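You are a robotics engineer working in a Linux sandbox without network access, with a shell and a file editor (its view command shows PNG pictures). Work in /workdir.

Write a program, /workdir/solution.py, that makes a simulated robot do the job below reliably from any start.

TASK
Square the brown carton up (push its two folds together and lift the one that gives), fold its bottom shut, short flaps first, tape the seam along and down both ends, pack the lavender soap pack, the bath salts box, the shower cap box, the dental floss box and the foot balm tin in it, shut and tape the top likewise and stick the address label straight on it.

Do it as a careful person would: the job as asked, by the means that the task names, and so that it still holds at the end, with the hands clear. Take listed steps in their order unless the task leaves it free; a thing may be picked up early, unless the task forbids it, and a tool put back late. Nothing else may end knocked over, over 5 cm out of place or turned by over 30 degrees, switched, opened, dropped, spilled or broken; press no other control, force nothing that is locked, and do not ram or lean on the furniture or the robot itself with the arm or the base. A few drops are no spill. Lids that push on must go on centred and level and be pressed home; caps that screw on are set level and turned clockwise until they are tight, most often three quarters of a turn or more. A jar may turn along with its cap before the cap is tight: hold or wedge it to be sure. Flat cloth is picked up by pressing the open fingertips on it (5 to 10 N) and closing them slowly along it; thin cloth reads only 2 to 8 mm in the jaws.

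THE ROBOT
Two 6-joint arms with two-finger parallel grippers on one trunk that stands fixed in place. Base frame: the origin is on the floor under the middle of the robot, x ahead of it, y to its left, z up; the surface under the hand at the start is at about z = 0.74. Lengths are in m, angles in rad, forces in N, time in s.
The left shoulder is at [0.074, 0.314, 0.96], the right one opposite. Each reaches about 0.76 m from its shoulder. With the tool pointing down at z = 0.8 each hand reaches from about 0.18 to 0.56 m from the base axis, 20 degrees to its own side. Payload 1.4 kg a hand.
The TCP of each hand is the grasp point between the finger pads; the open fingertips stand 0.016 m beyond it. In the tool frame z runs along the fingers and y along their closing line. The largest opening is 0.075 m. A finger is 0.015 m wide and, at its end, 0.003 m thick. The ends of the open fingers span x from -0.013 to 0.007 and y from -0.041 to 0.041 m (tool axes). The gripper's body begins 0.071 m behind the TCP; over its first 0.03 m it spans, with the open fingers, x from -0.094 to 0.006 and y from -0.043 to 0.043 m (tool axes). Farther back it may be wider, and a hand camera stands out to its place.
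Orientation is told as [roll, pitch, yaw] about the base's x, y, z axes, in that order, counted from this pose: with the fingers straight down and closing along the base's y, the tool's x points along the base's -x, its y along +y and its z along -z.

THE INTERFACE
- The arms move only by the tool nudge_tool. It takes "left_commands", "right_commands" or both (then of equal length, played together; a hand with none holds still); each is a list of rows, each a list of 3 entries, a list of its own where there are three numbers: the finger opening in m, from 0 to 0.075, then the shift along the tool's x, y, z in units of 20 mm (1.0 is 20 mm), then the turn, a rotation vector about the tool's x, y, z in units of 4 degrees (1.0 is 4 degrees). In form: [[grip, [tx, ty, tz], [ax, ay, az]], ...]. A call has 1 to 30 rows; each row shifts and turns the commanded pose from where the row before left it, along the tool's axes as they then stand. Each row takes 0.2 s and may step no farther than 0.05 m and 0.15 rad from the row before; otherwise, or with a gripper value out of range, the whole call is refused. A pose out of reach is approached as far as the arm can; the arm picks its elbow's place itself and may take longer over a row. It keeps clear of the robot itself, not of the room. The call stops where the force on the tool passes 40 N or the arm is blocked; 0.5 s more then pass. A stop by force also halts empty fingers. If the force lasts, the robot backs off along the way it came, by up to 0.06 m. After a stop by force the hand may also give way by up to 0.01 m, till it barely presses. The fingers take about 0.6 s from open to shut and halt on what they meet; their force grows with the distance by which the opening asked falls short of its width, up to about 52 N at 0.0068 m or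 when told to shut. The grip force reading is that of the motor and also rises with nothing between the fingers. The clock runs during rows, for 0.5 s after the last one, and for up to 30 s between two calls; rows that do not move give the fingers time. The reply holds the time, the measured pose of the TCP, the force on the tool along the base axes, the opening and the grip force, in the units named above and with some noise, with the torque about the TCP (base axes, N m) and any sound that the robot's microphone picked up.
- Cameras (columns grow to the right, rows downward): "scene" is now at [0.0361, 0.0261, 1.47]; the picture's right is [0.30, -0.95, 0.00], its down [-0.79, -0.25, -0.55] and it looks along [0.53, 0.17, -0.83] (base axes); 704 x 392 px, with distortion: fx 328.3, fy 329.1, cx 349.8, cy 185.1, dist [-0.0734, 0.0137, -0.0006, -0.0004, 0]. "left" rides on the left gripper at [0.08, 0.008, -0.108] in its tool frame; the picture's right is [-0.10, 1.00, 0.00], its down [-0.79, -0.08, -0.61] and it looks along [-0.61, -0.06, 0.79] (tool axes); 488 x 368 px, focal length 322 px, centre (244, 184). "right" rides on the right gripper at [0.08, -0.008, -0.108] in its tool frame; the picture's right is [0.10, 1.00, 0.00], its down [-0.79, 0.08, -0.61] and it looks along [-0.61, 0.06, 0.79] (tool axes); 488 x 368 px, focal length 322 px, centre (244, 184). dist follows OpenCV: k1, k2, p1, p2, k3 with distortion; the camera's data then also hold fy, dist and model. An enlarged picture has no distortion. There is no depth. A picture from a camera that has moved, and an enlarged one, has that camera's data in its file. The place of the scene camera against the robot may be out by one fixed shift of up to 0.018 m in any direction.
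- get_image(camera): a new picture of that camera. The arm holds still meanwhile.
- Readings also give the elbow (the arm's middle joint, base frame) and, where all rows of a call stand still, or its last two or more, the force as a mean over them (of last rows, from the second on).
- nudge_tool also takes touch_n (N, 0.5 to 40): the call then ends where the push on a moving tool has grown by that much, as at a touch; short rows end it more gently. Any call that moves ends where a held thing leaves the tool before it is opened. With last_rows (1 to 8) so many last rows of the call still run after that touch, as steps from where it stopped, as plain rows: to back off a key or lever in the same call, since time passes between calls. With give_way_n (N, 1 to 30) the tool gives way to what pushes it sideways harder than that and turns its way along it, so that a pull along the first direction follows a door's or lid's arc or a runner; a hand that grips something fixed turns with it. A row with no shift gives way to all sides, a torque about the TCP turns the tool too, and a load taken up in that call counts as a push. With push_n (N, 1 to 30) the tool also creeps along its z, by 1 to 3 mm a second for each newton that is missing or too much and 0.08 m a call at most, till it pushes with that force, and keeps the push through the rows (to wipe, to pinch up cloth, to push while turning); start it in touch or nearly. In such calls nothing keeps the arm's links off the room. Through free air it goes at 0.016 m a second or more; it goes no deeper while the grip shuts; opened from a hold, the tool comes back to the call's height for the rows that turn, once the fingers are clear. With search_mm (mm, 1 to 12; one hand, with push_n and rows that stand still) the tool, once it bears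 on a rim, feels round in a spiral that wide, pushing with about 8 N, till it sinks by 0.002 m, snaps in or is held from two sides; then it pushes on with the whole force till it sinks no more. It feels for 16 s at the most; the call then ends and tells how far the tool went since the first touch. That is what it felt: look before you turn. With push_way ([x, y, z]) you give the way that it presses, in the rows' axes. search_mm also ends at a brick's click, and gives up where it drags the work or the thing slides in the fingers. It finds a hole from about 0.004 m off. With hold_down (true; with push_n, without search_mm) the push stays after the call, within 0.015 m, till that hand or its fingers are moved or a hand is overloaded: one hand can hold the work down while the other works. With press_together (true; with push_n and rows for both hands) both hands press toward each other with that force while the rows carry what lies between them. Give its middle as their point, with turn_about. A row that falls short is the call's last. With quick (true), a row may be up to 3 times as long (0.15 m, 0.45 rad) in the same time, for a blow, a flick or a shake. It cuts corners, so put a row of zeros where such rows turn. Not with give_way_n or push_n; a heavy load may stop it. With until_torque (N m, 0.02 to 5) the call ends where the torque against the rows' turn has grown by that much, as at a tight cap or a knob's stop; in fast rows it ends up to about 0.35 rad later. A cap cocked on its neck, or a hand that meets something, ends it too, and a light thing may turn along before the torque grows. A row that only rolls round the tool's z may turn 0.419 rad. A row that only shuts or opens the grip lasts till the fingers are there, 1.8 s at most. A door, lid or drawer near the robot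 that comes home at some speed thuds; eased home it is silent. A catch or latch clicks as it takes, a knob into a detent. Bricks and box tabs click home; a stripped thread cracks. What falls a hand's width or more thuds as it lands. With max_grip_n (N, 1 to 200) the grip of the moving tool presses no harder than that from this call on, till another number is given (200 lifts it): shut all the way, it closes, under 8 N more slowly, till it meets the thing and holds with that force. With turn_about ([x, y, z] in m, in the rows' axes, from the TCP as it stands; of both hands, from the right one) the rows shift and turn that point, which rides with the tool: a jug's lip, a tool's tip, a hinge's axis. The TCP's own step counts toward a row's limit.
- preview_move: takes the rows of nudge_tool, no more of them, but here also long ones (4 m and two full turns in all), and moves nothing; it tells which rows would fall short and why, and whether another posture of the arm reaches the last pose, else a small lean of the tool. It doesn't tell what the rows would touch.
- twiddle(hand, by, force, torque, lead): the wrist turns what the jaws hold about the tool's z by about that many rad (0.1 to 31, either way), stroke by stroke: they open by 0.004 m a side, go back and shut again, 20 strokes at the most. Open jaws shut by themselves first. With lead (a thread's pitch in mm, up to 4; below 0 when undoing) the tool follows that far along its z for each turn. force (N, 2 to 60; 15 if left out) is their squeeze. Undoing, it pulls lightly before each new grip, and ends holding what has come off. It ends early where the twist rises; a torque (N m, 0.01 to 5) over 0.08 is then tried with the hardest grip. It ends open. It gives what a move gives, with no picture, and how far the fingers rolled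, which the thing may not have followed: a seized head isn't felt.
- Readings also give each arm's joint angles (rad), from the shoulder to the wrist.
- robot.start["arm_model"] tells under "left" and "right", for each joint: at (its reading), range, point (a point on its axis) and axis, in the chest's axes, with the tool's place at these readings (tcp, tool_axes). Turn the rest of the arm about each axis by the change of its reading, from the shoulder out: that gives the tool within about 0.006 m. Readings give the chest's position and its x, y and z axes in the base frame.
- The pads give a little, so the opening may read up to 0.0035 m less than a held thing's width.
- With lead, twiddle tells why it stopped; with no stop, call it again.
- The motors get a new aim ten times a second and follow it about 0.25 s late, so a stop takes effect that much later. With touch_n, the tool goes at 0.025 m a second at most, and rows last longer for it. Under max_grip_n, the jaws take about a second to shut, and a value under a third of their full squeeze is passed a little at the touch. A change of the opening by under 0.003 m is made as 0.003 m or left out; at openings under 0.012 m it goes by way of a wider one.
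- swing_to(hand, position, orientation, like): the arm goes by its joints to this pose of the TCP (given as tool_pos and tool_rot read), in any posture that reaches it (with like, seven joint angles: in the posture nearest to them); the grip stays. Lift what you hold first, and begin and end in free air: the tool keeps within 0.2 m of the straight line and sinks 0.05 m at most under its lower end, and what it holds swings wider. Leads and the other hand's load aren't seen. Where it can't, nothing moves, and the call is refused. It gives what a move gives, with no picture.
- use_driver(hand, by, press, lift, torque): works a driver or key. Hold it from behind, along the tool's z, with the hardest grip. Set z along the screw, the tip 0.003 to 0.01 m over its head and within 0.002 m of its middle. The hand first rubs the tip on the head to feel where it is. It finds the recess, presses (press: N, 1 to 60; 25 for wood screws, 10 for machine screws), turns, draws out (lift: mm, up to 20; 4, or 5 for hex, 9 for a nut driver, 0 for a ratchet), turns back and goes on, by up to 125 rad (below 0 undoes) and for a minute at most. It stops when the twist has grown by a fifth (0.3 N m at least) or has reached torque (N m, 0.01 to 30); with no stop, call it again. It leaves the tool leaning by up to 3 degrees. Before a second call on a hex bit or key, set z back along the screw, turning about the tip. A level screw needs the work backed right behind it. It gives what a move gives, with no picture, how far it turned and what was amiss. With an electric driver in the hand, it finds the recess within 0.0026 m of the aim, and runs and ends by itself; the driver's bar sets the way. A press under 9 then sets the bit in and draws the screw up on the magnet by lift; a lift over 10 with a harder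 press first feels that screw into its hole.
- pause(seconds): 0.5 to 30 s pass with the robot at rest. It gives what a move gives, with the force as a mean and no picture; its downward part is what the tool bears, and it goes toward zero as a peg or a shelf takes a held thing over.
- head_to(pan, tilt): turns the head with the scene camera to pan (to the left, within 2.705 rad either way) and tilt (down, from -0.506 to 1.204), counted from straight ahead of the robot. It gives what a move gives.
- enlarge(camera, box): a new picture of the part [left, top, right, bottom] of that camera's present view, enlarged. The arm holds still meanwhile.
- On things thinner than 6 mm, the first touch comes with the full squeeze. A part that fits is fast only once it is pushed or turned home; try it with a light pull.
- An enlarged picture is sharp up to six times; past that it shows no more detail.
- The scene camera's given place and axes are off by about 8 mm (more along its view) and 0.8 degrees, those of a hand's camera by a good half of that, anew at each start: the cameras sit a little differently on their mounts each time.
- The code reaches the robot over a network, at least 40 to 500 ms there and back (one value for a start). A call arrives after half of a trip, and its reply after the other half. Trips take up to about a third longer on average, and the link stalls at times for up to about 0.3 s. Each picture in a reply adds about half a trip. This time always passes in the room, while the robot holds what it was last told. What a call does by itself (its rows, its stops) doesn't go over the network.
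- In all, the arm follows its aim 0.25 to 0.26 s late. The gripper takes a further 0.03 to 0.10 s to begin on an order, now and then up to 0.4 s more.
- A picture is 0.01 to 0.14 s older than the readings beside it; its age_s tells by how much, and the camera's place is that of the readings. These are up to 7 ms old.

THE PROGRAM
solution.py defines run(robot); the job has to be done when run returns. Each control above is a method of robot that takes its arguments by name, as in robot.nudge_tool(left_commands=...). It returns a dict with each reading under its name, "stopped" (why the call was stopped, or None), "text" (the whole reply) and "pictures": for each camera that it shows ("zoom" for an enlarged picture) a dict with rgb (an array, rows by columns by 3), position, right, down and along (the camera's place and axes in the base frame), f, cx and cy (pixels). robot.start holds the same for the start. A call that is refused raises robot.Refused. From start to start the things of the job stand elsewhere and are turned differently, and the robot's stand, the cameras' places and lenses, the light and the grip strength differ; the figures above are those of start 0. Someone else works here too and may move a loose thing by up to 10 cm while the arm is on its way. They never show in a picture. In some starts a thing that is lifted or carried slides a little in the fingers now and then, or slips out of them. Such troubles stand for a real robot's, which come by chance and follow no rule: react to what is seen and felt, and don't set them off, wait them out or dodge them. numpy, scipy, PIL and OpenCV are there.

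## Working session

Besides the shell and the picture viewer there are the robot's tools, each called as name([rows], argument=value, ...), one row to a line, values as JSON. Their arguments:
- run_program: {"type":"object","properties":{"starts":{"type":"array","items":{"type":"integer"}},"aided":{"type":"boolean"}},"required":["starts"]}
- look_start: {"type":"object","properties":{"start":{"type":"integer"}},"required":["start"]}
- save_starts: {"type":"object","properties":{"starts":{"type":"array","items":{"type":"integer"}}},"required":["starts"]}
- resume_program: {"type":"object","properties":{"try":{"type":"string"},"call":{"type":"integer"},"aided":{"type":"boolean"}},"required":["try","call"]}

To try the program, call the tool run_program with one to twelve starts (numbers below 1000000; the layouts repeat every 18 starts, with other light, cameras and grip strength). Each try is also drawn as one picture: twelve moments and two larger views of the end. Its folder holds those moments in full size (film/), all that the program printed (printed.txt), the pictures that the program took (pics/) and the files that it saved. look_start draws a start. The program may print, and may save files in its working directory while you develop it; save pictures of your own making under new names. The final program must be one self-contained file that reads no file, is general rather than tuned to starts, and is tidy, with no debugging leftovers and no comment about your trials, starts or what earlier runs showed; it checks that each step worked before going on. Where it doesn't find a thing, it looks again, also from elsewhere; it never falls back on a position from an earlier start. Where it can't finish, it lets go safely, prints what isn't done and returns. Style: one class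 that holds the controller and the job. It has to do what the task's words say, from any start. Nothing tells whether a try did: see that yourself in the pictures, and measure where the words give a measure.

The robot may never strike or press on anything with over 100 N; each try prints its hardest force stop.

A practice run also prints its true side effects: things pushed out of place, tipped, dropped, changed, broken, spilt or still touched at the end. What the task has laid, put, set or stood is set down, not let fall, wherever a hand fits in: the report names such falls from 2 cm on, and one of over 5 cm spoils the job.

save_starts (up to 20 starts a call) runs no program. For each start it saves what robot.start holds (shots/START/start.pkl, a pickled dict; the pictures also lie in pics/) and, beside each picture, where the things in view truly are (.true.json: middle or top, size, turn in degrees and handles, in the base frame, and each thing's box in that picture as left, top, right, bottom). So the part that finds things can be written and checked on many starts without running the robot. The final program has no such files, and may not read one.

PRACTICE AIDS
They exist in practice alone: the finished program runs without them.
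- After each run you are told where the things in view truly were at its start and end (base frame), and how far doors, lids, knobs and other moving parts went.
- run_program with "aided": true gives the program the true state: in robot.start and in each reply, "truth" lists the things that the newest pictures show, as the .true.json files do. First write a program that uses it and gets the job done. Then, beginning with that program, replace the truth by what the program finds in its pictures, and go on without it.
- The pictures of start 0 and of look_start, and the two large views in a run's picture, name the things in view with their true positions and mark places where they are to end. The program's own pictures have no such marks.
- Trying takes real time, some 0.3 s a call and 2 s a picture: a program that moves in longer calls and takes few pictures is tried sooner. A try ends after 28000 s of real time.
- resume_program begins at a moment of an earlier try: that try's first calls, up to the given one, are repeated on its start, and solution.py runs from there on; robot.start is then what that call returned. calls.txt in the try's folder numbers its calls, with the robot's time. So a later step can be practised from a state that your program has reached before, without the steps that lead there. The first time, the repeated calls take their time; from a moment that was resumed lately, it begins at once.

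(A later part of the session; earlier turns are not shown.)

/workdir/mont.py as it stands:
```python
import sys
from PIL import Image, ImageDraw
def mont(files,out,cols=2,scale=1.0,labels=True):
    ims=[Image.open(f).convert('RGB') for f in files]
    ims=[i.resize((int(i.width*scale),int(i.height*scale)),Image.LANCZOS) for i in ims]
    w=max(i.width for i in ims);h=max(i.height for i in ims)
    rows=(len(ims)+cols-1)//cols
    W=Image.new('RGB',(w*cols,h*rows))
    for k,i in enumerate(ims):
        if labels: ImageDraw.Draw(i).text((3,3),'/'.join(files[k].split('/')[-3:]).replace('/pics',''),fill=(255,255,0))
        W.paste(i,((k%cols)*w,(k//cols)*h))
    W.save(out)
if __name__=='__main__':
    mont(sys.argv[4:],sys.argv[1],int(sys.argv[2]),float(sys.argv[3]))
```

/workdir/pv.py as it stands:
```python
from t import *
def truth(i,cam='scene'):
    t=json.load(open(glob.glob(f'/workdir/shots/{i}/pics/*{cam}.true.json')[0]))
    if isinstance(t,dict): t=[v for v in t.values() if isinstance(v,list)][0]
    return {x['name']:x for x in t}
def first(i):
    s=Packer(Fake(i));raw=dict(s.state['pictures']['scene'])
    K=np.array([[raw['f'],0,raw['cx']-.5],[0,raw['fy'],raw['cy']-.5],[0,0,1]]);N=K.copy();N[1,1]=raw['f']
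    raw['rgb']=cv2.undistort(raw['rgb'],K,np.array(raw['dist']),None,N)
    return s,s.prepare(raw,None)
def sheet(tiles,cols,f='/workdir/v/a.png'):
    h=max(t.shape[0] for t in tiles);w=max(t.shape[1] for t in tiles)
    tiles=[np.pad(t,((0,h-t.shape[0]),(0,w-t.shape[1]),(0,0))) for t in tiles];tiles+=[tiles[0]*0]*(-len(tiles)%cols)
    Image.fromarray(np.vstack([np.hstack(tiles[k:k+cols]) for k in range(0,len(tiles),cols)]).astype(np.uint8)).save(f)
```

```bash
cd /workdir && cat src/e_move.py src/f_tape.py
```

```text
    # ---------------------------------------------------------------- moving the carton between both hands

    def hull(self):
        """The block that holds the carton, in the carton's frame."""
        corners = corners_of(carton_panels(self.shear, self.flaps))
        return block(corners.min(0), corners.max(0))

    def best_place(self, rating, ranges, enough, period):
        """The x, y and yaw at which the carton stands best for a step, as near as can be to where it is."""
        middle, half = block((-0.114, -0.079, -0.05), (0.114, 0.079, 0.05))
        near, now = self.carton, yaw_of(self.carton)

        def anywhere(x, y, yaw, *choice):
            carton = flat_pose(x, y, yaw, near[2, 3])
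            away = np.hypot(x - near[0, 3], y - near[1, 3]) + 0.002 * np.abs(yaw - now)
            return np.minimum(rating(carton, *choice), self.berth(raised(carton, -0.05) @ middle, half)) - 0.005 * away[:, 0]

        spot, rate = self.search(anywhere, [(0.28, 0.52), (-0.28, 0.15), (now - period / 2, now + period / 2)] + ranges, enough)
        print('!there', np.round(spot, 3), r1([rate]))
        return spot[:3], rate

    def arrange(self, rating, ranges, enough, period=180):
        """The best numbers for a step, as rating(carton, *numbers) judges. Where need be, the carton is moved first."""
        for attempt in range(5):
            choice, rate = self.search(lambda *choice: rating(self.carton, *choice), ranges, enough)
            print('!here', np.round(choice, 3), r1([rate]))
            if rate >= enough:
                return choice
            spot, better = self.best_place(rating, ranges, enough, period)
            if rate >= max(better - 0.001 - 0.002 * attempt, enough - 0.012):
                return choice
            self.drag(*spot, period)
        raise Trouble('there is no place on the table where the arms can work on the carton')

    def flap_hold(self, wall, along, side, skew):
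        return flap_frame(self.shear, wall, self.flaps[UPPER, wall]) @ flap_grip(along, GRIP_DEPTH, side, skew)

    def take_flap(self, hand, hold):
        self.travel(hand, hold @ moved(0, 0, -0.05), 0.036)
        self.move(hand, hold, 0.01)
        self.grip(hand, 0, max_grip_n=200)
        self.rep('grip',0)
        if not 0.001 < self.state[hand + '_grip_width'] < 0.008:
            raise Trouble('the flap is not between the fingers')

    def leave_flap(self, hand, distance=0.048):
        self.grip(hand, 0.024)
        self.move(hand, self.aimed(hand) @ moved(0, 0, -distance), 0.012)

    def drag(self, x, y, yaw, period):
        """Takes the carton by a long flap and slides it as near as can be to a place and turn."""
        (middle, half), panels = self.hull(), carton_panels(self.shear, self.flaps)[:8]
        start, height = (*self.carton[:2, 3], yaw_of(self.carton)), self.carton[2, 3]

        def way(counts, mid_x, mid_y, end_x, end_y, turn):
            keys = [start, start, (mid_x, mid_y, start[2] + turn / 2), (end_x, end_y, start[2] + turn)]
            return flat_pose(*glide(keys, counts), height)

        def best(hand, wall):
            def rating(along, side, skew, mid_x, mid_y, end_x, end_y, turn):
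                cartons = way((1, 3, 3), mid_x, mid_y, end_x, end_y, turn)
                poses = cartons @ self.flap_hold(wall, along, side, skew)
                others = placed(cartons, panels[4:4 + wall] + panels[5 + wall:])
                room = np.min([self.rate(hand, poses, (), opening=0.03, other=False, more=others),
                               self.rate(hand, poses[:, ::6] @ moved(0, 0, -0.05), (), opening=0.036, other=False),
                               self.berth(cartons[:, 1:] @ middle, half) + 0.008], 0)
                miss = np.hypot(end_x - x, end_y - y) + 0.002 * np.abs(wrap(start[2] + turn - yaw, period))
                detour = np.hypot(2 * mid_x - end_x - start[0], 2 * mid_y - end_y - start[1]) + np.abs(along)
                return np.minimum(room, 0.008) - (0.03 * miss + 0.003 * detour + 1e-6 * np.abs(turn))[:, 0]

            spots = [(0.26, 0.54), (-0.3, 0.18)]
            choice, rate = self.search(rating, [(-0.08, 0.08), (-1, 1), (-65, 65)] + spots * 2 + [(-period / 2 - 25, period / 2 + 25)])
            return rate, hand, wall, choice

        options = [best(hand, wall) for hand in HANDS for wall in (FRONT, BACK)]
        rate, hand, wall, choice = max(options, key=lambda option: option[0])
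        print('!drag', r1([o[0] for o in options],1e4), hand, wall, r1(choice[[0, 3, 4, 5, 6]]), r1(choice[[1, 2, 7]], 1))
        hold, cartons = self.flap_hold(wall, *choice[:3]), way([1] + [max(8, int(abs(choice[7]) / 10))] * 2, *choice[3:])
        self.park(OTHER[hand])
        self.take_flap(hand, self.carton @ hold)
        self.follow(hand, raised(cartons, 0.005) @ hold, push=0.5 * self.weight * Z)
        self.carton = cartons[-1]
        self.move(hand, raised(self.carton, -0.001) @ hold)
        self.leave_flap(hand)
        self.look_over(3, (4, 0, 4, 0))

    def berth(self, T, half):
        """The room that a block has on its way (..., poses, 4, 4), less a margin: to the things and the table's edge."""
        points = rim_of(T, half)
        return np.minimum(self.free_space(points, ('carton',)) - 0.012, self.on_table(points).min((-1, -2)) + 0.01)

    def tipped(self, start, way, counts, end_x, end_y, turn):
        """The carton's poses through a quarter turn about its short axis, close over the table."""
        (middle, half), x, y = self.hull(), start[..., 0, 3], start[..., 1, 3]
        keys = [(x, y, 0, 0, 0)] * 2 + [((x + end_x) / 2, (y + end_y) / 2, turn / 2, 45, 0.012), (end_x, end_y, turn, 90, 0)]
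        x, y, yaw, roll, lift = glide(keys, counts)
        carton = flat_pose(x, y, yaw) @ pose(R=start[..., :3, :3]) @ spun(Y, way * roll)
        return raised(carton, TABLE + lift - corners_of([(carton @ middle, half)])[..., 2].min(-1))

    def tipping_rate(self, hand, hold, cartons, other=False):
        """The room for a hand that tips the carton. Where given, the other hand's joints count at the start."""
        (middle, half), poses = self.hull(), cartons @ hold
        ends = poses[:, ::4] @ moved(0, 0, -0.05)
        rooms = [self.rate(hand, poses, (), opening=0.004, other=False, more=placed(cartons, carton_panels(90.0)[:4])),
                 self.rate(hand, ends, (), opening=0.036, other=False),
                 self.berth(cartons[:, 1:] @ middle, half) - 0.005]
        if other is not False:
            rooms.append(self.rate(hand, joined(poses[:, :1], poses[:, :1], ends[:, :1]), (), opening=0.036, other=other))
        return np.min(rooms, 0)

    def upright_rate(self, hand, wall, start, way, mate, along, side, skew, *end):
        """How well a hand takes the carton, which stands on its end, over from its mate's pose and tips it upright."""
        cartons, mates = self.tipped(start, way, (1, 2, 2), *end), mate @ moved(0, 0, vec(0, -0.06, 0))
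        room = self.tipping_rate(hand, self.flap_hold(wall, along, side, skew), cartons, inverse(OTHER[hand], mates)[0])
        miss = np.hypot(end[0] - self.bench[0], end[1] - self.bench[1]) + 0.002 * np.abs(wrap(yaw_of(cartons[:, -1:]) - self.bench[2], 180))
        return np.minimum(room, 0.012) - 0.015 * miss[:, 0]

    def tip_over(self, hand, hold, way, end):
        """Turns the carton, which a hand holds by a flap, through a quarter turn and sets it down."""
        cartons = self.tipped(self.carton, way, (1, 9, 9), *end)
        self.load[hand] = np.r_[self.weight * 0.7 * Z, place(inv(hold))]
        self.follow(hand, raised(cartons, 0.003) @ hold)
        self.load[hand], self.carton = None, cartons[-1]
        self.move(hand, raised(self.carton, -0.001) @ hold, 0.002)
        self.rep('down',0)

    def hold_down(self, hand, mates):
        """Brings a hand over the taped top, clear of the other hand's poses, and gives its pose on it."""
        top = self.carton @ spun(X, 180) @ moved(0, 0, HINGE[0] + CARD / 2 + 0.001)
        mate, near = inverse(OTHER[hand], mates)[0], apply(inv(top), place(mates[-1]))

        def press(x, y, *lean):
            return top @ moved(x, y, 0) @ leaning(*lean)

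        def rating(x, y, azimuth, tilt, spin):
            ways = raised(press(x, y, azimuth, tilt, spin), vec(0, 0.04))
            room = self.rate(hand, ways, push=-HOLD_DOWN * Z, opening=0.05, other=mate, more=self.panels()[:4])
            return np.minimum(room, 0.015) - (5e-5 * tilt + 0.02 * np.hypot(x - near[0] / 2, y - near[1] / 4))[:, 0]

        choice, rate = self.search(rating, [(-0.07, 0.07), (-0.03, 0.03), (-180, 180), (0, 45), (-180, 180)], 0.008)
        print('!hold', np.round(choice, 2), r1([rate]))
        self.travel(hand, raised(press(*choice), 0.03), 0.05)
        return press(*choice)

    def turn_over(self):
        """Turns the carton onto its taped bottom: one hand stands it on an end wall, the other tips it on from there."""
        self.carton, self.shear, self.flaps = self.carton @ spun(Y, 180), 90.0, np.array([[0.0] * 4, [90.0] * 4])

        def corner(wall, end, height, tilt):
            return flap_frame(90.0, wall, 0.0) @ flap_grip(end * CORNER_GRIP, height, end, 180 - tilt)

        def best(hand, wall, end, next_wall):
            def rating(height, tilt, *choice):
                hold, cartons = corner(wall, end, height, tilt), self.tipped(self.carton, end * (1 - wall), (1, 2, 2), *choice[:3])
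                return np.minimum(self.tipping_rate(hand, hold, cartons) + 0.004,
                                  self.upright_rate(OTHER[hand], next_wall, cartons[:, -1:], end * (1 - wall),
                                                    cartons[:, -1:] @ hold, *choice[3:]))

            choice, rate = self.search(rating, [(0.022, 0.033), (46, 58)] + TIPPING_RANGES[3:] + TIPPING_RANGES, 0.004)
            return rate, hand, wall, end, choice

        options = [best(hand, wall, end, next_wall) for hand in HANDS for wall in (FRONT, BACK) for end in (-1, 1)
                   if inverse(hand, self.carton @ corner(wall, end, 0.03, 52))[1] > 0 for next_wall in (FRONT, BACK)]
        rate, hand, wall, end, choice = max(options, key=lambda option: option[0])
        print('!end', r1([o[0] for o in options],1e4), hand, wall, end, np.round(choice, 2))
        hold, outward = corner(wall, end, *choice[:2]), (self.carton @ wall_frame(90.0, wall))[:3, 0] * end
        gaps, mate, way = np.linspace(0.045, 0, 10), OTHER[hand], end * (1 - wall)
        entry = pose(np.outer(gaps, outward)) @ self.carton @ hold
        self.travel(hand, entry[0], 0.028)
        press = self.hold_down(mate, entry[::9])
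        self.move(mate, press, 0.008)
        self.follow(mate, [press] * 3, push=np.outer(vec(0.3, 0.7, 1), -HOLD_DOWN * Z))
        self.follow(hand, entry, push=np.outer(np.clip(1 - gaps / 0.025, 0, 1), -3 * outward))
        self.follow(hand, [self.aimed(hand)] * 2, 0, push=-3 * outward, max_grip_n=200)
        self.move(hand, self.aimed(hand))
        self.rep('grip',0)
        self.move(mate, press)
        self.move(mate, raised(press, 0.04), 0.01)
        self.park(mate)
        self.tip_over(hand, hold, way, choice[2:5])
        self.survey([self.scene_picture(place(self.carton), 0.24)], (0.012, 0.012, 0), (2, 2, 5), 0, [[3, 8] * 2, [0] * 4],
                    (30, 20, 12, 6, 3, 3))

        def best(wall):
            choice, rate = self.search(lambda *choice: self.upright_rate(mate, wall, self.carton, way, self.aimed(hand), *choice),
                                       TIPPING_RANGES, 0.004)
            return rate, wall, choice

        rate, wall, choice = max(map(best, (FRONT, BACK)), key=lambda option: option[0])
        print('!upright', r1([rate]), wall, np.round(choice, 2))
        hold = self.flap_hold(wall, *choice[:3])
        self.take_flap(mate, self.carton @ hold)
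        self.leave_flap(hand, 0.07)
        self.rep('left',.2)
        self.park(hand)
        self.tip_over(mate, hold, way, choice[3:])
        self.leave_flap(mate)
        self.carton = flat_pose(*self.carton[:2, 3], yaw_of(self.carton), TABLE + HINGE[0] + CARD / 2)
        self.look_over(0, 6)

    # ---------------------------------------------------------------- the tape gun

    def take_gun(self, grasp):
        self.travel('right', raised(self.gun @ grasp, 0.075), 0.06)
        self.move('right', self.gun @ grasp, 0.015)
        self.grip('right', 0, max_grip_n=200)
        del self.room['gun']
        self.held['right'] = gun_balls(grasp)
        self.load['right'] = np.r_[0, 0, 3.4, apply(inv(grasp), (0.02, 0, 0.028))]
        self.move('right', raised(self.gun @ grasp, 0.09), 0.015)

    def lay_gun(self, spot, grasp):
        self.travel('right', raised(spot @ grasp, 0.05))
        self.move('right', raised(spot @ grasp, 0.002), 0.01)
        self.load['right'] = None
        self.move('right', spot @ grasp)
        self.grip('right', 0.06)
        self.held['right'], self.gun, self.room['gun'] = None, spot, placed(spot, GUN_BLOCKS)
        self.move('right', raised(spot @ grasp, 0.08))

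    def turning_place(self):
        """A free place where the gun can be laid down with the one grasp and taken with the other."""
        def rating(x, y, yaw):
            spot = flat_pose(x, y, yaw)
            ways = joined(*(raised(spot @ grasp, vec(0, 0.07)) for grasp in (CARRYING, TAPING)))
            points = apply(spot, GUN_BALLS[:, :3])
            room = np.min([self.rate('right', ways, ('tips', 'gun'), opening=0.06, other=False),
                           self.free_space(points, ('gun',)) - 0.02, self.on_table(points).min((-1, -2)) - 0.02], 0)
            return np.minimum(room, 0.018) - 0.03 * points[..., 1].max((-1, -2))

        (x, y, yaw), rate = self.search(rating, [(0.25, 0.65), (-0.7, -0.25), (-130, 130)])
        print('!park', r1([x, y]), round(yaw), r1([rate]))
        return flat_pose(x, y, yaw)

    def taping_poses(self, carton, press_x, press_tilt, hold_x, hold_y, azimuth, tilt, spin):
        """The seam, and where the left hand first presses the flaps shut and later holds the carton down."""
        seam = seam_of(carton)
        return (seam, seam @ moved(press_x, 0, 0.001) @ leaning(0, press_tilt),
                seam @ moved(hold_x, hold_y, 0.001) @ leaning(azimuth, tilt, spin))

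    def taping_rate(self, carton, first, second, change_x, third, fourth, last, *left):
        seam, press, hold = self.taping_poses(carton, *left)
        box = [block((-0.1135, -0.0785, -0.2), (0.1135, 0.0785, 0), seam)]
        keys = [(0.15, -TAIL, first)] * 2 + [(ROLLED, 0.02, first), (0.105, 0.012, second), (change_x, 0.012, third),
                                             (-0.1135, 0.012, fourth), (-ROLLED, -LAST_TAIL, last),
                                             (-ROLLED - 0.015, -LAST_TAIL, CUTTING)]
        gun = gun_at(seam, *glide(keys, (1, 1, 1, 2, 2, 1, 2))) @ TAPING
        presses, holds = raised(press, vec(0, 0.06)), raised(hold, vec(0, 0.025))
        options = dict(ignore=('gun',), opening=HANDLE_WIDTH, held=gun_balls(TAPING))
        holding = inverse('left', holds)[0]
        room = np.min([self.rate('left', joined(presses, holds), ('tips', 'gun'), -HOLD_DOWN * Z, opening=0.05,
                                 other=False, more=box),
                       self.rate('right', gun[:, :5], other=inverse('left', press)[0], **options),
                       self.rate('right', gun[:, 4:5], other=holding[:, 1:], **options),
                       self.rate('right', gun[:, 4:], other=holding[:, :1], **options),
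                       self.rate('right', gun[:, 6:8], push=roller_push(seam, vec(-2, 5), vec(-7, -2)), other=False,
                                 **options)], 0)
        return np.minimum(room, 0.016) - (0.07 * np.abs(left[3]) + 3e-5 * (left[1] + left[5] + np.abs(first - 92))
                                          + 1e-5 * (np.abs(first - second) + np.abs(second - third)))[:, 0]

    def roller(self, seam):
        return apply(inv(seam) @ self.tool('right') @ inv(TAPING), ROLLER)

    def roll(self, seam, point, pitch, push, steered):
        """Takes the roller on to a point in the seam's frame with a push. It is steered across the seam and one more way."""
        start, goal = self.rolling[:7], np.r_[point, push, pitch]
        stages = int(np.ceil(max(*np.abs(goal - start) / np.r_[[0.012] * 3, [1.5] * 3, 7], 1)))
        steered = Y + np.abs(steered)
        for stage in range(1, stages + 1):
            miss = self.rolling[:3] - self.roller(seam)
            trim = self.rolling[7:] * np.where(steered + (np.abs(push) < 2), 1, 0.75) + 0.6 * steered * np.clip(miss, -0.012, 0.012)
            aim = np.r_[start + (goal - start) * stage / stages, np.clip(trim, -0.04, 0.04)]
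            values, self.rolling = np.linspace(self.rolling, aim, 4)[1:], aim
            poses = gun_at(seam @ pose(values[:, :3] + values[:, 7:]), 0, 0, values[:, 6]) @ TAPING
            if not self.follow('right', poses, 0, roller_push(seam, values[:, 3], values[:, 5])):
                raise Trouble('the tape gun met something')
            self.rollrep(seam)

    def round_corner(self, seam, corner, way, inward):
        """Rolls gently along one face till the roller has gone round its end, and gives the roller's place then."""
        pitch, level = self.rolling[6], self.roller(seam) @ inward
        for _ in range(22):
            sunk = self.roller(seam) @ inward - level
            if sunk > 0.018:
                rest = corner + ROLLER_RADIUS * way + inward * ((self.roller(seam) - corner) @ inward)
                self.rolling[7:] += self.rolling[:3] - rest
                self.rolling[:3] = rest
                return rest
            step = 0.004 * way if sunk < 0.005 else 0.002 * way + 0.003 * inward
            self.roll(seam, self.rolling[:3] + step, pitch, 2.4 * inward - 1.2 * way * (sunk > 0.011), way * (sunk < 0.005))
        raise Trouble('the tape gun does not get round the corner')

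    def tape(self):
        """Presses the long flaps shut and runs one strip of tape up the one end, along the seam and down the other."""
        first, second, change_x, third, fourth, last, *left = self.arrange(self.taping_rate, TAPING_RANGES, 0.002)
        seam, press, hold = self.taping_poses(self.carton, *left)
        self.park('left')
        self.take_gun(TAPING)
        self.travel('left', raised(press, 0.08), 0.068)
        self.move('left', raised(press, 0.048), 0.01)
        self.play({'left': [self.steps('left', [raised(press, 0.048 * (1 - k))], 0.068 - 0.034 * k,
                                       -Z * min(HOLD_DOWN, 2 + 26 * k))[0] for k in np.linspace(0, 1, 14)]})
        self.flaps[UPPER, ::2] = 90
        self.survey([self.scene_picture(place(self.carton), 0.22), self.hand_picture('left')], (0.008, 0.008, 0))
        seam, _, hold = self.taping_poses(self.carton, *left)
        self.rep('shut',0)
        self.travel('right', gun_at(seam, 0.15, -TAIL, first) @ TAPING)
        self.dsave('ready')
        self.run_tape(seam, hold, first, second, change_x, third, fourth, last)

    def run_tape(self, seam, hold, first, second, change_x, third, fourth, last):
        corner, top = (ROLLED - ROLLER_RADIUS) * X, ROLLER_RADIUS * Z
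        self.rolling = np.r_[0.15, 0, -TAIL, 0, 0, 0, first, 0, 0, 0]
        self.roll(seam, (ROLLED + 0.002, 0, -TAIL), first, 0 * X, X + Z)
        self.roll(seam, (ROLLED, 0, -TAIL), first, -5 * X, Z)
        self.roll(seam, (ROLLED, 0, -0.026), first, -5 * X, Z)
        self.roll(seam, (ROLLED, 0, -0.016), first, -2.4 * X, Z)
        point = self.round_corner(seam, corner, Z, -X)
        self.roll(seam, point - 0.016 * X, second, -6 * Z, X)
        self.roll(seam, top + change_x * X, third, -6 * Z, X)
        self.move('left', self.aimed('left'))
        self.move('left', raised(self.aimed('left'), 0.025), 0.008)
        self.travel('left', raised(hold, 0.025), 0.05)
        self.move('left', hold, 0.008)
        self.follow('left', [hold] * 3, push=np.outer(vec(0.3, 0.7, 1), -HOLD_DOWN * Z))
        self.rep('hold',0)
        self.roll(seam, top - 0.08 * X, fourth, -6 * Z, X)
        self.roll(seam, top - 0.094 * X, fourth, -2.4 * Z, X)
        point = self.round_corner(seam, -corner, -X, -Z)
        self.roll(seam, point - 0.012 * Z, fourth, 5 * X, Z)
        end = vec(-ROLLED, 0, -LAST_TAIL)
        self.roll(seam, end, last, 5 * X, Z)
        for pitch in np.arange(last + 6, CUTTING, 5):
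            self.roll(seam, end, pitch, 5 * X, Z)
            if 'snap' in self.state['text']:
                break
        self.roll(seam, end, pitch, 0 * X, Z)
        self.roll(seam, end - 0.024 * X, pitch, 0 * X, Z)
        self.move('right', raised(self.aimed('right'), 0.1), 0.012)
        self.rep('cut',0)
```

```bash
cd /workdir && cat src/g_pack.py src/x_dev.py; echo ------; cat src_old/e_label.py; echo ------; cat dry.py; echo -----; cat e.py
```

```text
    # ---------------------------------------------------------------- packing the goods

    def stowing_rate(self, carton, size, spot, along, tilt, *way):
        """The room that the left hand has as it sets one of the goods down in the carton."""
        walls = placed(carton, [block((-half, -0.06, -0.05), (half, 0, HINGE[i % 2] + FLAP), wall_frame(90.0, i))
                                for i, half in enumerate([LENGTH / 2, WIDTH / 2] * 2)])
        things, (middle, half) = way_in(carton, size, spot, vec(0, 0.12, 0.3, 0.6, 1), *way), box_of(size)
        poses, options = things @ goods_grasp(size, along, tilt), dict(opening=size[1] + 0.01, other=False)
        room = np.min([self.rate('left', poses, {'table', *GOODS}, more=walls, **options),
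                       self.rate('left', poses[:, :2], set(self.room), more=placed(carton, self.packed), **options) + 0.004]
                      + [block_distance(wall, apply(things @ middle, CORNERS * half)).min((-1, -2)) + 0.002 for wall in walls], 0)
        return np.minimum(room, 0.012) - 5e-5 * (np.abs(way[0]) + np.abs(way[1]) + 2 * np.abs(way[2]) + 0.2 * np.abs(way[5]))[:, 0]

    def pack(self):
        """Packs one row along the wall that lies away from the left arm, turns the carton round and packs the other."""
        side = np.sign(floor_of(self.carton)[:3, 1] @ self.carton[:3, 1])

        def rating(carton, reach):
            way = place(carton) - vec(0.06, 0.3, 0)
            askew = np.abs(wrap(yaw_of(carton) + 90 * side - np.arctan2(way[..., 1], way[..., 0]) / DEG))
            rim = rim_of(carton, vec(0.114, 0.079, 0.05))
            apart = np.min([block_distance(self.room[name][0], rim).min(-1) for name in GOODS if name in self.room], 0)
            return np.min([0.0005 * (22 - askew), 0.01 - 0.2 * np.abs(np.hypot(way[..., 0], way[..., 1]) - reach),
                           0.1 * (apart - 0.02) + 0 * reach], 0).ravel()

        for row in ROWS:
            self.arrange(lambda carton, reach: rating(carton + 0 * reach[..., None, None], reach), [(0.42, 0.53)], 0.005, 360)
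            for name, spot in row.items():
                self.put_in(name, spot)
                self.dsave(name.split()[1])
            side = -side

    def put_in(self, name, spot):
        size, thing = GOODS[name], self.find(name)
        turns = (-180, 180) if name == 'foot balm tin' else (-1, 1)
        opening = min(size[1] + 0.024, OPEN)

        def grasps(turn, along, tilt):
            return spun(Z, turn if name == 'foot balm tin' else 180 * (turn > 0)) @ goods_grasp(size, along, tilt)

        def rating(turn, along, tilt, *way):
            picking = self.rate('left', raised(thing @ grasps(turn, along, tilt), vec(0, 0.04, 0.08)), ('table', name),
                                opening=opening, other=False, more=self.panels()[:8])
            return np.minimum(self.stowing_rate(self.carton, size, spot, along, tilt, *way), picking) + 0.05 * np.minimum(picking, 0.025)

        (turn, along, tilt, *way), rate = self.search(rating, [turns] + PACKING_RANGES, 0.006)
        print('!pack', name, np.round([turn, along, tilt, *way], 2), r1([rate]))
        grasp, hold = thing @ grasps(turn, along, tilt), goods_grasp(size, along, tilt)
        self.travel('left', raised(grasp, 0.07), opening)
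        self.hand_picture('left')
        self.follow('left', raised(grasp, vec(0.05, 0.035, 0.02, 0.01, 0.004, 0.001, 0)))
        self.grip('left', 0, max_grip_n=GOODS_GRIP)
        self.rep('grip', 0, C=thing)
        del self.room[name]
        self.held['left'] = np.column_stack([apply(inv(hold), vec(vec(-0.2, 0.2) * size[0], 0, size[2] / 2)), [0.03] * 2])
        self.load['left'] = np.r_[0, 0, 1.0, 0, 0, 0]
        self.move('left', raised(grasp, 0.08))
        things = way_in(self.carton, size, spot, np.r_[np.linspace(1, 0.2, 9), 0.13, 0.08, 0.04, 0.015, 0, -0.005], *way)
        self.travel('left', things[0] @ hold)
        self.follow('left', things @ hold)
        self.rep('down', 0, C=floor_of(self.carton))
        self.load['left'] = self.held['left'] = None
        self.grip('left', size[1] + 0.01)
        self.follow('left', things[-2::-1] @ hold)
        self.packed += placed(inv(self.carton) @ floor_of(self.carton) @ moved(spot, ROW, 0), [box_of(size)])
        self.hand_picture('left');t=self.truth(name)
        if t: print('now',r1(apply(inv(floor_of(self.carton)),t['centre'])),t['yaw'],t['tilt'])
    # dev helpers
    def truth(s,name):
        for t in s.state.get('truth',[]):
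            if t['name']==name: return t
    def dfound(s,name,p):
        t=s.truth({'carton':'brown carton','gun':'blue tape gun','label':'address label'}.get(name,name));F=s.things[name];e=''
        if t:
            G=flat_pose(*t['centre'][:2],t['yaw']);G=G@moved(.075,0,0) if name=='carton' else G@spun(Z,90) if name=='label' else G
            e=r1(place(F)[:2]-place(G)[:2])+[round(wrap(yaw_of(F)-yaw_of(G),180 if name in GOODS else 360))]
        print('found',name.split()[0],(p['hand'] or 's')[0],r1(F[:2,3])+[round(yaw_of(F))],e,round(s.misfit*1e3))
    def angles(s):
        out=[]
        for t in s.state.get('truth',[]):
            if 'now' in t and abs(t['now'])>=3 and abs(t['now']-90)>=3 and 'back wall' not in t['name']: out.append(''.join(w[0] for w in t['name'].split()[2:]).upper()+'=%g'%t['now'])
            if t['name']=='brown carton': out.append(f"C{r1(t['centre'])}y{t['yaw']:g}t{t['tilt']}".replace(' ',''))
        return ' '.join(sorted(out))
    def dsave(s,tag):
        d={k:v for k,v in s.__dict__.items() if k not in('robot','state','random','dscene','wp')}
        d['overview']={k:(v if k in('f','cx','cy','pose','given','hand') else np.zeros((392,704,0))) for k,v in d['overview'].items()}
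        s.state.update(s.robot.pause(seconds=.5));d['_clock']=s.state['clock']
        pickle.dump(d,open(tag+'.pkl','wb'))
    def dcheck(s):
        (c,r),(d,t)=[arm_balls(h,inverse(h,s.command[h])[0],s.opening[h]) for h in HANDS]
        g=ball_gap(c,r,d,t)
        m=min(inverse(h,s.command[h])[1] for h in HANDS)
        p=min((block_distance(o,a[4:])-b[4:]).min() for o in s.room['robot'] for a,b in((c,r),(d,t)))
        f=sys._getframe()
        while f.f_back and f.f_code.co_name in('dcheck','play','move','follow'):f=f.f_back
        if g<.012 or m<.012 or p<.008: print('!cmdgap',r1([g,m,p]),f.f_code.co_name,f.f_lineno)
    def dload(s):
        import base64
        s.load=dict.fromkeys(HANDS);s.__dict__.update(pickle.loads(base64.b64decode(STATE)))
    def rollrep(s,S):
        RP=apply(inv(TAPING),ROLLER);L=inv(S)@s.tool('right')@inv(TAPING)
        print('[',*r1(s.roller(S)),'t',*r1(s.rolling[7:]),s.state.get('text','').partition('heard:')[2].split('\n')[0],end=']')
    def rep(s,t,w=.22,P=None,C=None):
        C=s.carton if C is None else C
        if w: s.scene_picture(place(C) if P is None else P,w)
        print(t,*[f"{h[0]}{r1(apply(inv(C),s.tip(h)))}F{r1(s.force(h)@C[:3,:3],1)}w{s.state[h+'_grip_width']*1e3:.1f}".replace(' ','') for h in HANDS],s.angles(),s.state['stopped'][:60] if s.state.get('stopped') else '')

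import pickle,json,time,sys
np.set_printoptions(precision=4,suppress=True,linewidth=170)
def r1(a,k=1e3): return [int(round(float(x)*k)) for x in np.ravel(a)]
def resume(robot):
    s=Packer.__new__(Packer);s.robot=robot;s.state=dict(robot.start);s.random=np.random.default_rng(0);s.dload();return s
------
def run(robot):
    s=resume(robot);s.edge=.18;s.weight=3.5
    L=flat_pose(.635,-.202,21,.815);s.label=L;s.room['feeder']=placed(L,FEEDER)
    S=seam_of(s.carton);box=[block((-.114,-.079,-.1),(.114,.079,0),S)]
    def spot(turn,al): return S@spun(Z,180*(turn>0))@moved(0,-.028*np.sign(al),0)
    def rating(al,side,b0,b1,turn):
        G=L@label_grip(al,side,b0,0,.0002*b0)
        r=np.min([s.rate('right',G@moved(0,0,vec(0,-.02,-.045)),('feeder',),opening=.026,more=box),s.rate('right',G,('tips',),opening=.026)+.004,
          s.rate('right',spot(turn,al)@label_grip(al,side,b1,vec(-.04,0),vec(.1,.01)),('tips',),opening=.008,more=box)+.004],0)
        return np.minimum(r,.012)-(2e-5*np.abs(al)+1e-4*b0+1e-4*b1)[:,0]
    (al,side,b0,b1,turn),r=s.search(rating,[(-80,80),(-1,1),(3,30),(15,50),(-1,1)]);print('!',al,side,b0,b1,turn,r)
    G=L@label_grip(al,side,b0,0,.0002*b0);P=spot(turn,al)
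    def rep(t):
        s.rep(t,.1,C=P);t=s.truth('address label');print(t and (r1(apply(inv(P),t['centre'])),t['yaw'],t['tilt']),s.state['text'].partition('heard')[2][:40])
    s.travel('right',G@moved(0,0,-.045),.026)
    s.follow('right',G@moved(0,0,np.linspace(-.04,0,6)));s.rep('in',0,C=L)
    s.grip('right',0,max_grip_n=200);s.rep('shut',.09,C=L)
    s.follow('right',L@label_grip(al,side,b0,vec(.003,.008,.015,.02,.025,.03),vec(.006,.015,.03,.05,.08,.12)))
    s.travel('right',P@label_grip(al,side,b1,-.03,.11));rep('over');s.P=P;s.ch=(al,side,b1);s.dsave('over')
    for h in (.085,.065,.045,.025,.011):
        s.move('right',P@label_grip(al,side,b1,np.sqrt(.097**2-min(h,.08)**2)-.099,h),.004);rep('low')
    s.dsave('laid')
    s.move('right',s.aimed('right'),opening=.008);rep('open')
    for d in (.012,.012,.02):
        s.move('right',s.aimed('right')@moved(0,0,-d),.003);rep('back')
    s.dsave('off')
------
"dry run of solution.py on a perfect, contact-free robot: dry.py [-q] start..."
import glob,json,sys,pickle,numpy as np,runpy,os,io,contextlib,traceback
os.environ['OMP_NUM_THREADS']='1'
os.makedirs('/tmp/dry',exist_ok=True);os.chdir('/tmp/dry');g=runpy.run_path(os.environ.get('SOL','/workdir/solution.py'));globals().update({k:v for k,v in g.items() if not k.startswith('__')})
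CORNER={0:(598,213),1:(560,60),2:(490,250),3:(608,225),4:(603,58),5:(552,113),6:(471,-239),7:(517,217),8:(602,103),9:(491,183),10:(551,44),11:(507,56),12:(559,145),13:(552,47),14:(542,47),15:(642,222),16:(543,74),17:(510,88)}
def truths(i):
    out={}
    for j in [i]+list(range(i%18,200,18)):
        for f in sorted(glob.glob(f'/workdir/shots/{j}/pics/*.true.json'),reverse=True):
            t=json.load(open(f));t=t if isinstance(t,list) else [v for v in t.values() if isinstance(v,list)][0]
            for x in t:
                if 'centre' in x: out.setdefault(x['name'],x)
    return out
class Dry:
    class Refused(Exception): pass
    def __init__(s,i):
        s.i=i;s.start=pickle.load(open('/workdir/shots/%s/start.pkl'%(i if i<36 else i%18),'rb'));s.pics=s.start['pictures']
        s.T={h:pose(s.start[h+'_tool_pos'],Rotation.from_euler('xyz',s.start[h+'_tool_rot']).as_matrix()@DOWN) for h in HANDS}
        if 'STATE' in g:
            import base64;d=pickle.loads(base64.b64decode(STATE));s.T=dict(d['command'])
            for h in HANDS:s.start[h+'_grip_width']=d['opening'][h]
        s.n=0;s.start.update(s.rep())
    def rep(s):
        r={'stopped':None,'text':''}
        for h in HANDS: r[h+'_tool_pos']=list(s.T[h][:3,3]);r[h+'_tool_rot']=list(Rotation.from_matrix(s.T[h][:3,:3]@DOWN).as_euler('xyz'))
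        return r
    def nudge_tool(s,**k):
        s.n+=1;r={}
        for h in HANDS:
            for gq,t,a in k.get(h+'_commands',[]): s.T[h]=s.T[h]@pose(np.array(t)*.02,from_rotvec(np.array(a)*4*DEG));r[h+'_grip_width']=max(gq,.003)
        return {**s.rep(),**r}
    def pause(s,**k): return s.rep()
    head_to=preview_move=pause
def look_round(s):
    i=s.robot.i;s.park(*HANDS);f=f'/workdir/lay/{i%18}.pkl'
    if os.path.exists(f):
        d=pickle.load(open(f,'rb'));s.table=d['table']
        for n,T in d['things'].items(): s.put(n,T)
    else:
        s.table=flat_pose(*vec(*CORNER[i%18])/1e3,-45*(i%18==6));T=truths(i)
        for n in LOOKS:
            t=T.get({'carton':'brown carton','gun':'blue tape gun','label':'address label'}.get(n,n))
            if t is None: F=s.table@{'label':moved(.12,-.37,0),'gun':moved(-.08,-.6,0),'carton':moved(-.1,-.25,0)@spun(Z,-90)}.get(n,moved(-.1,.3,0))
            else: F=flat_pose(*t['centre'][:2],t['yaw']);F=F@moved(.075,0,0) if n=='carton' else F@spun(Z,90) if n=='label' else F
            s.put(n,F)
    s.room['furniture']=placed(s.table,FURNITURE);s.gun_home=s.things['gun']
P=Packer;P.look_round=look_round;P.survey=lambda *a,**k:1.0;P.round_corner=lambda s,seam,c,w,i:c+.012*w+.006*i
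P.rollrep=P.rep=P.dsave=P.hand_picture=P.scene_picture=P.dfound=P.dlog=lambda *a,**k:0
P.find=lambda s,n:s.things[n];P.still_there=P.holding=P.taped=P.labelled=P.lies_in_carton=P.carton_stays=lambda *a,**k:True
P.look_over=lambda s,*a,**k:s.park(*HANDS)
P.where_held=lambda s,name,grasp:grasp
args=[a for a in sys.argv[1:] if a[0]!='-'];quiet='-q' in sys.argv
for i in map(int,args):
    d=Dry(i);out=io.StringIO();t0=time.process_time();err=''
    try:
        with contextlib.redirect_stdout(out): g['run'](d)
    except Exception: err='\n'.join([f'{f.name}:{f.lineno} {f.line[:110]}' for f in traceback.extract_tb(sys.exc_info()[2])[-3:]]+[repr(sys.exc_info()[1])[:200]])
    L=out.getvalue().split('\n');open(f'/tmp/dry/{i}.txt','w').write('\n'.join(L)+err)
    print(i,'calls',d.n,'cpu',round(time.process_time()-t0),'drags',sum('!drag' in l for l in L),'gaps',sum('cmdgap' in l for l in L),*[l[:150] for l in L if l.startswith(('Not','?'))],err,flush=True)
    if not quiet: print(*[l[l.index('!'):][:150] for l in L if '!' in l and 'cmdgap' not in l][-24:],*[l[l.index('!'):] for l in L if 'cmdgap' in l][:4],sep='\n')
-----
def run(robot):
    s=Packer(robot);s.look_round();print('!',r1(place(s.under_hinge())[:2]),round(yaw_of(s.carton)))
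    s.carton,flat=standing(*s.carton[:2,3],-90),s.carton
    s.bench,r=s.best_place(s.folding_rate,FOLDING_RANGES,.008,180);s.carton=flat
    s.square_up()
```

```bash
cd /workdir; cat s10.py; cat show.sh; ls runs | tail -5; ls lay src_old
```

```text
from pv import *
import collections
CORNER={0:(598,213),1:(560,60),2:(490,250),3:(608,225),4:(603,58),5:(552,113),6:(471,-239),7:(517,217),8:(602,103),9:(491,183),10:(551,44),11:(507,56),12:(559,145),13:(552,47),14:(542,47),15:(642,222),16:(543,74),17:(510,88)}
TN={'carton':'brown carton','gun':'blue tape gun','label':'address label'}
def tpose(name,T):
    t=T.get(TN.get(name,name))
    if t is None: return None
    F=flat_pose(*t['centre'][:2],t['yaw'])
    return F@moved(.075,0,0) if name=='carton' else F@spun(Z,90) if name=='label' else F
if __name__=='__main__':
  R=collections.defaultdict(list);t0=time.time()
  for i in range(36):
    s,p=first(i);s.table=flat_pose(*vec(*CORNER[i%18])/1e3,-45*(i%18==6));s.room['furniture']=placed(s.table,FURNITURE);T=truth(i)
    for n in LOOKS:
        F,G=s.locate(n,p),tpose(n,T)
        if G is None:
            if F is not None: R[n].append(f'{i}:?{s.misfit:.3f}')
            continue
        vis=sample(p['clear'],project(p,apply(G,LOOKS[n][3]))[None]).mean()
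        if F is None:
            if vis>.7: R[n].append(f'{i}:miss{s.misfit:.2f}')
            continue
        d=np.linalg.norm(place(F)-place(G))*1e3;a=wrap(yaw_of(F)-yaw_of(G),180 if n in GOODS else 360)*('tin' not in n)
        R[n].append(f'{i}:{d:.0f}/{a:.0f}/{s.misfit:.3f}/v{vis:.1f}' if d>22 or abs(a)>6 else s.misfit)
  for n,v in R.items(): print(n,'ok',sum(not isinstance(x,str) for x in v),np.round(np.percentile([x for x in v if not isinstance(x,str)] or [0],[50,90,100]),3),*[x for x in v if isinstance(x,str)])
  print(time.time()-t0)
#!/bin/bash
# show.sh cols scale [glob] [run]
cd /workdir; d=${4:-$(ls -d runs/* | sort -V | tail -1)}; echo $d
python3 mont.py v/a.png $1 $2 $(ls $d/pics/${3:-*}.png | grep -v '/000_' | sort -V)
079_start7
080_start7
081_start7
082_start7
083_start7
lay:

src_old:
a_head.py
b_motion.py
c_vision.py
e_fold_v2.py
e_label.py
v083
x_dev.py
```

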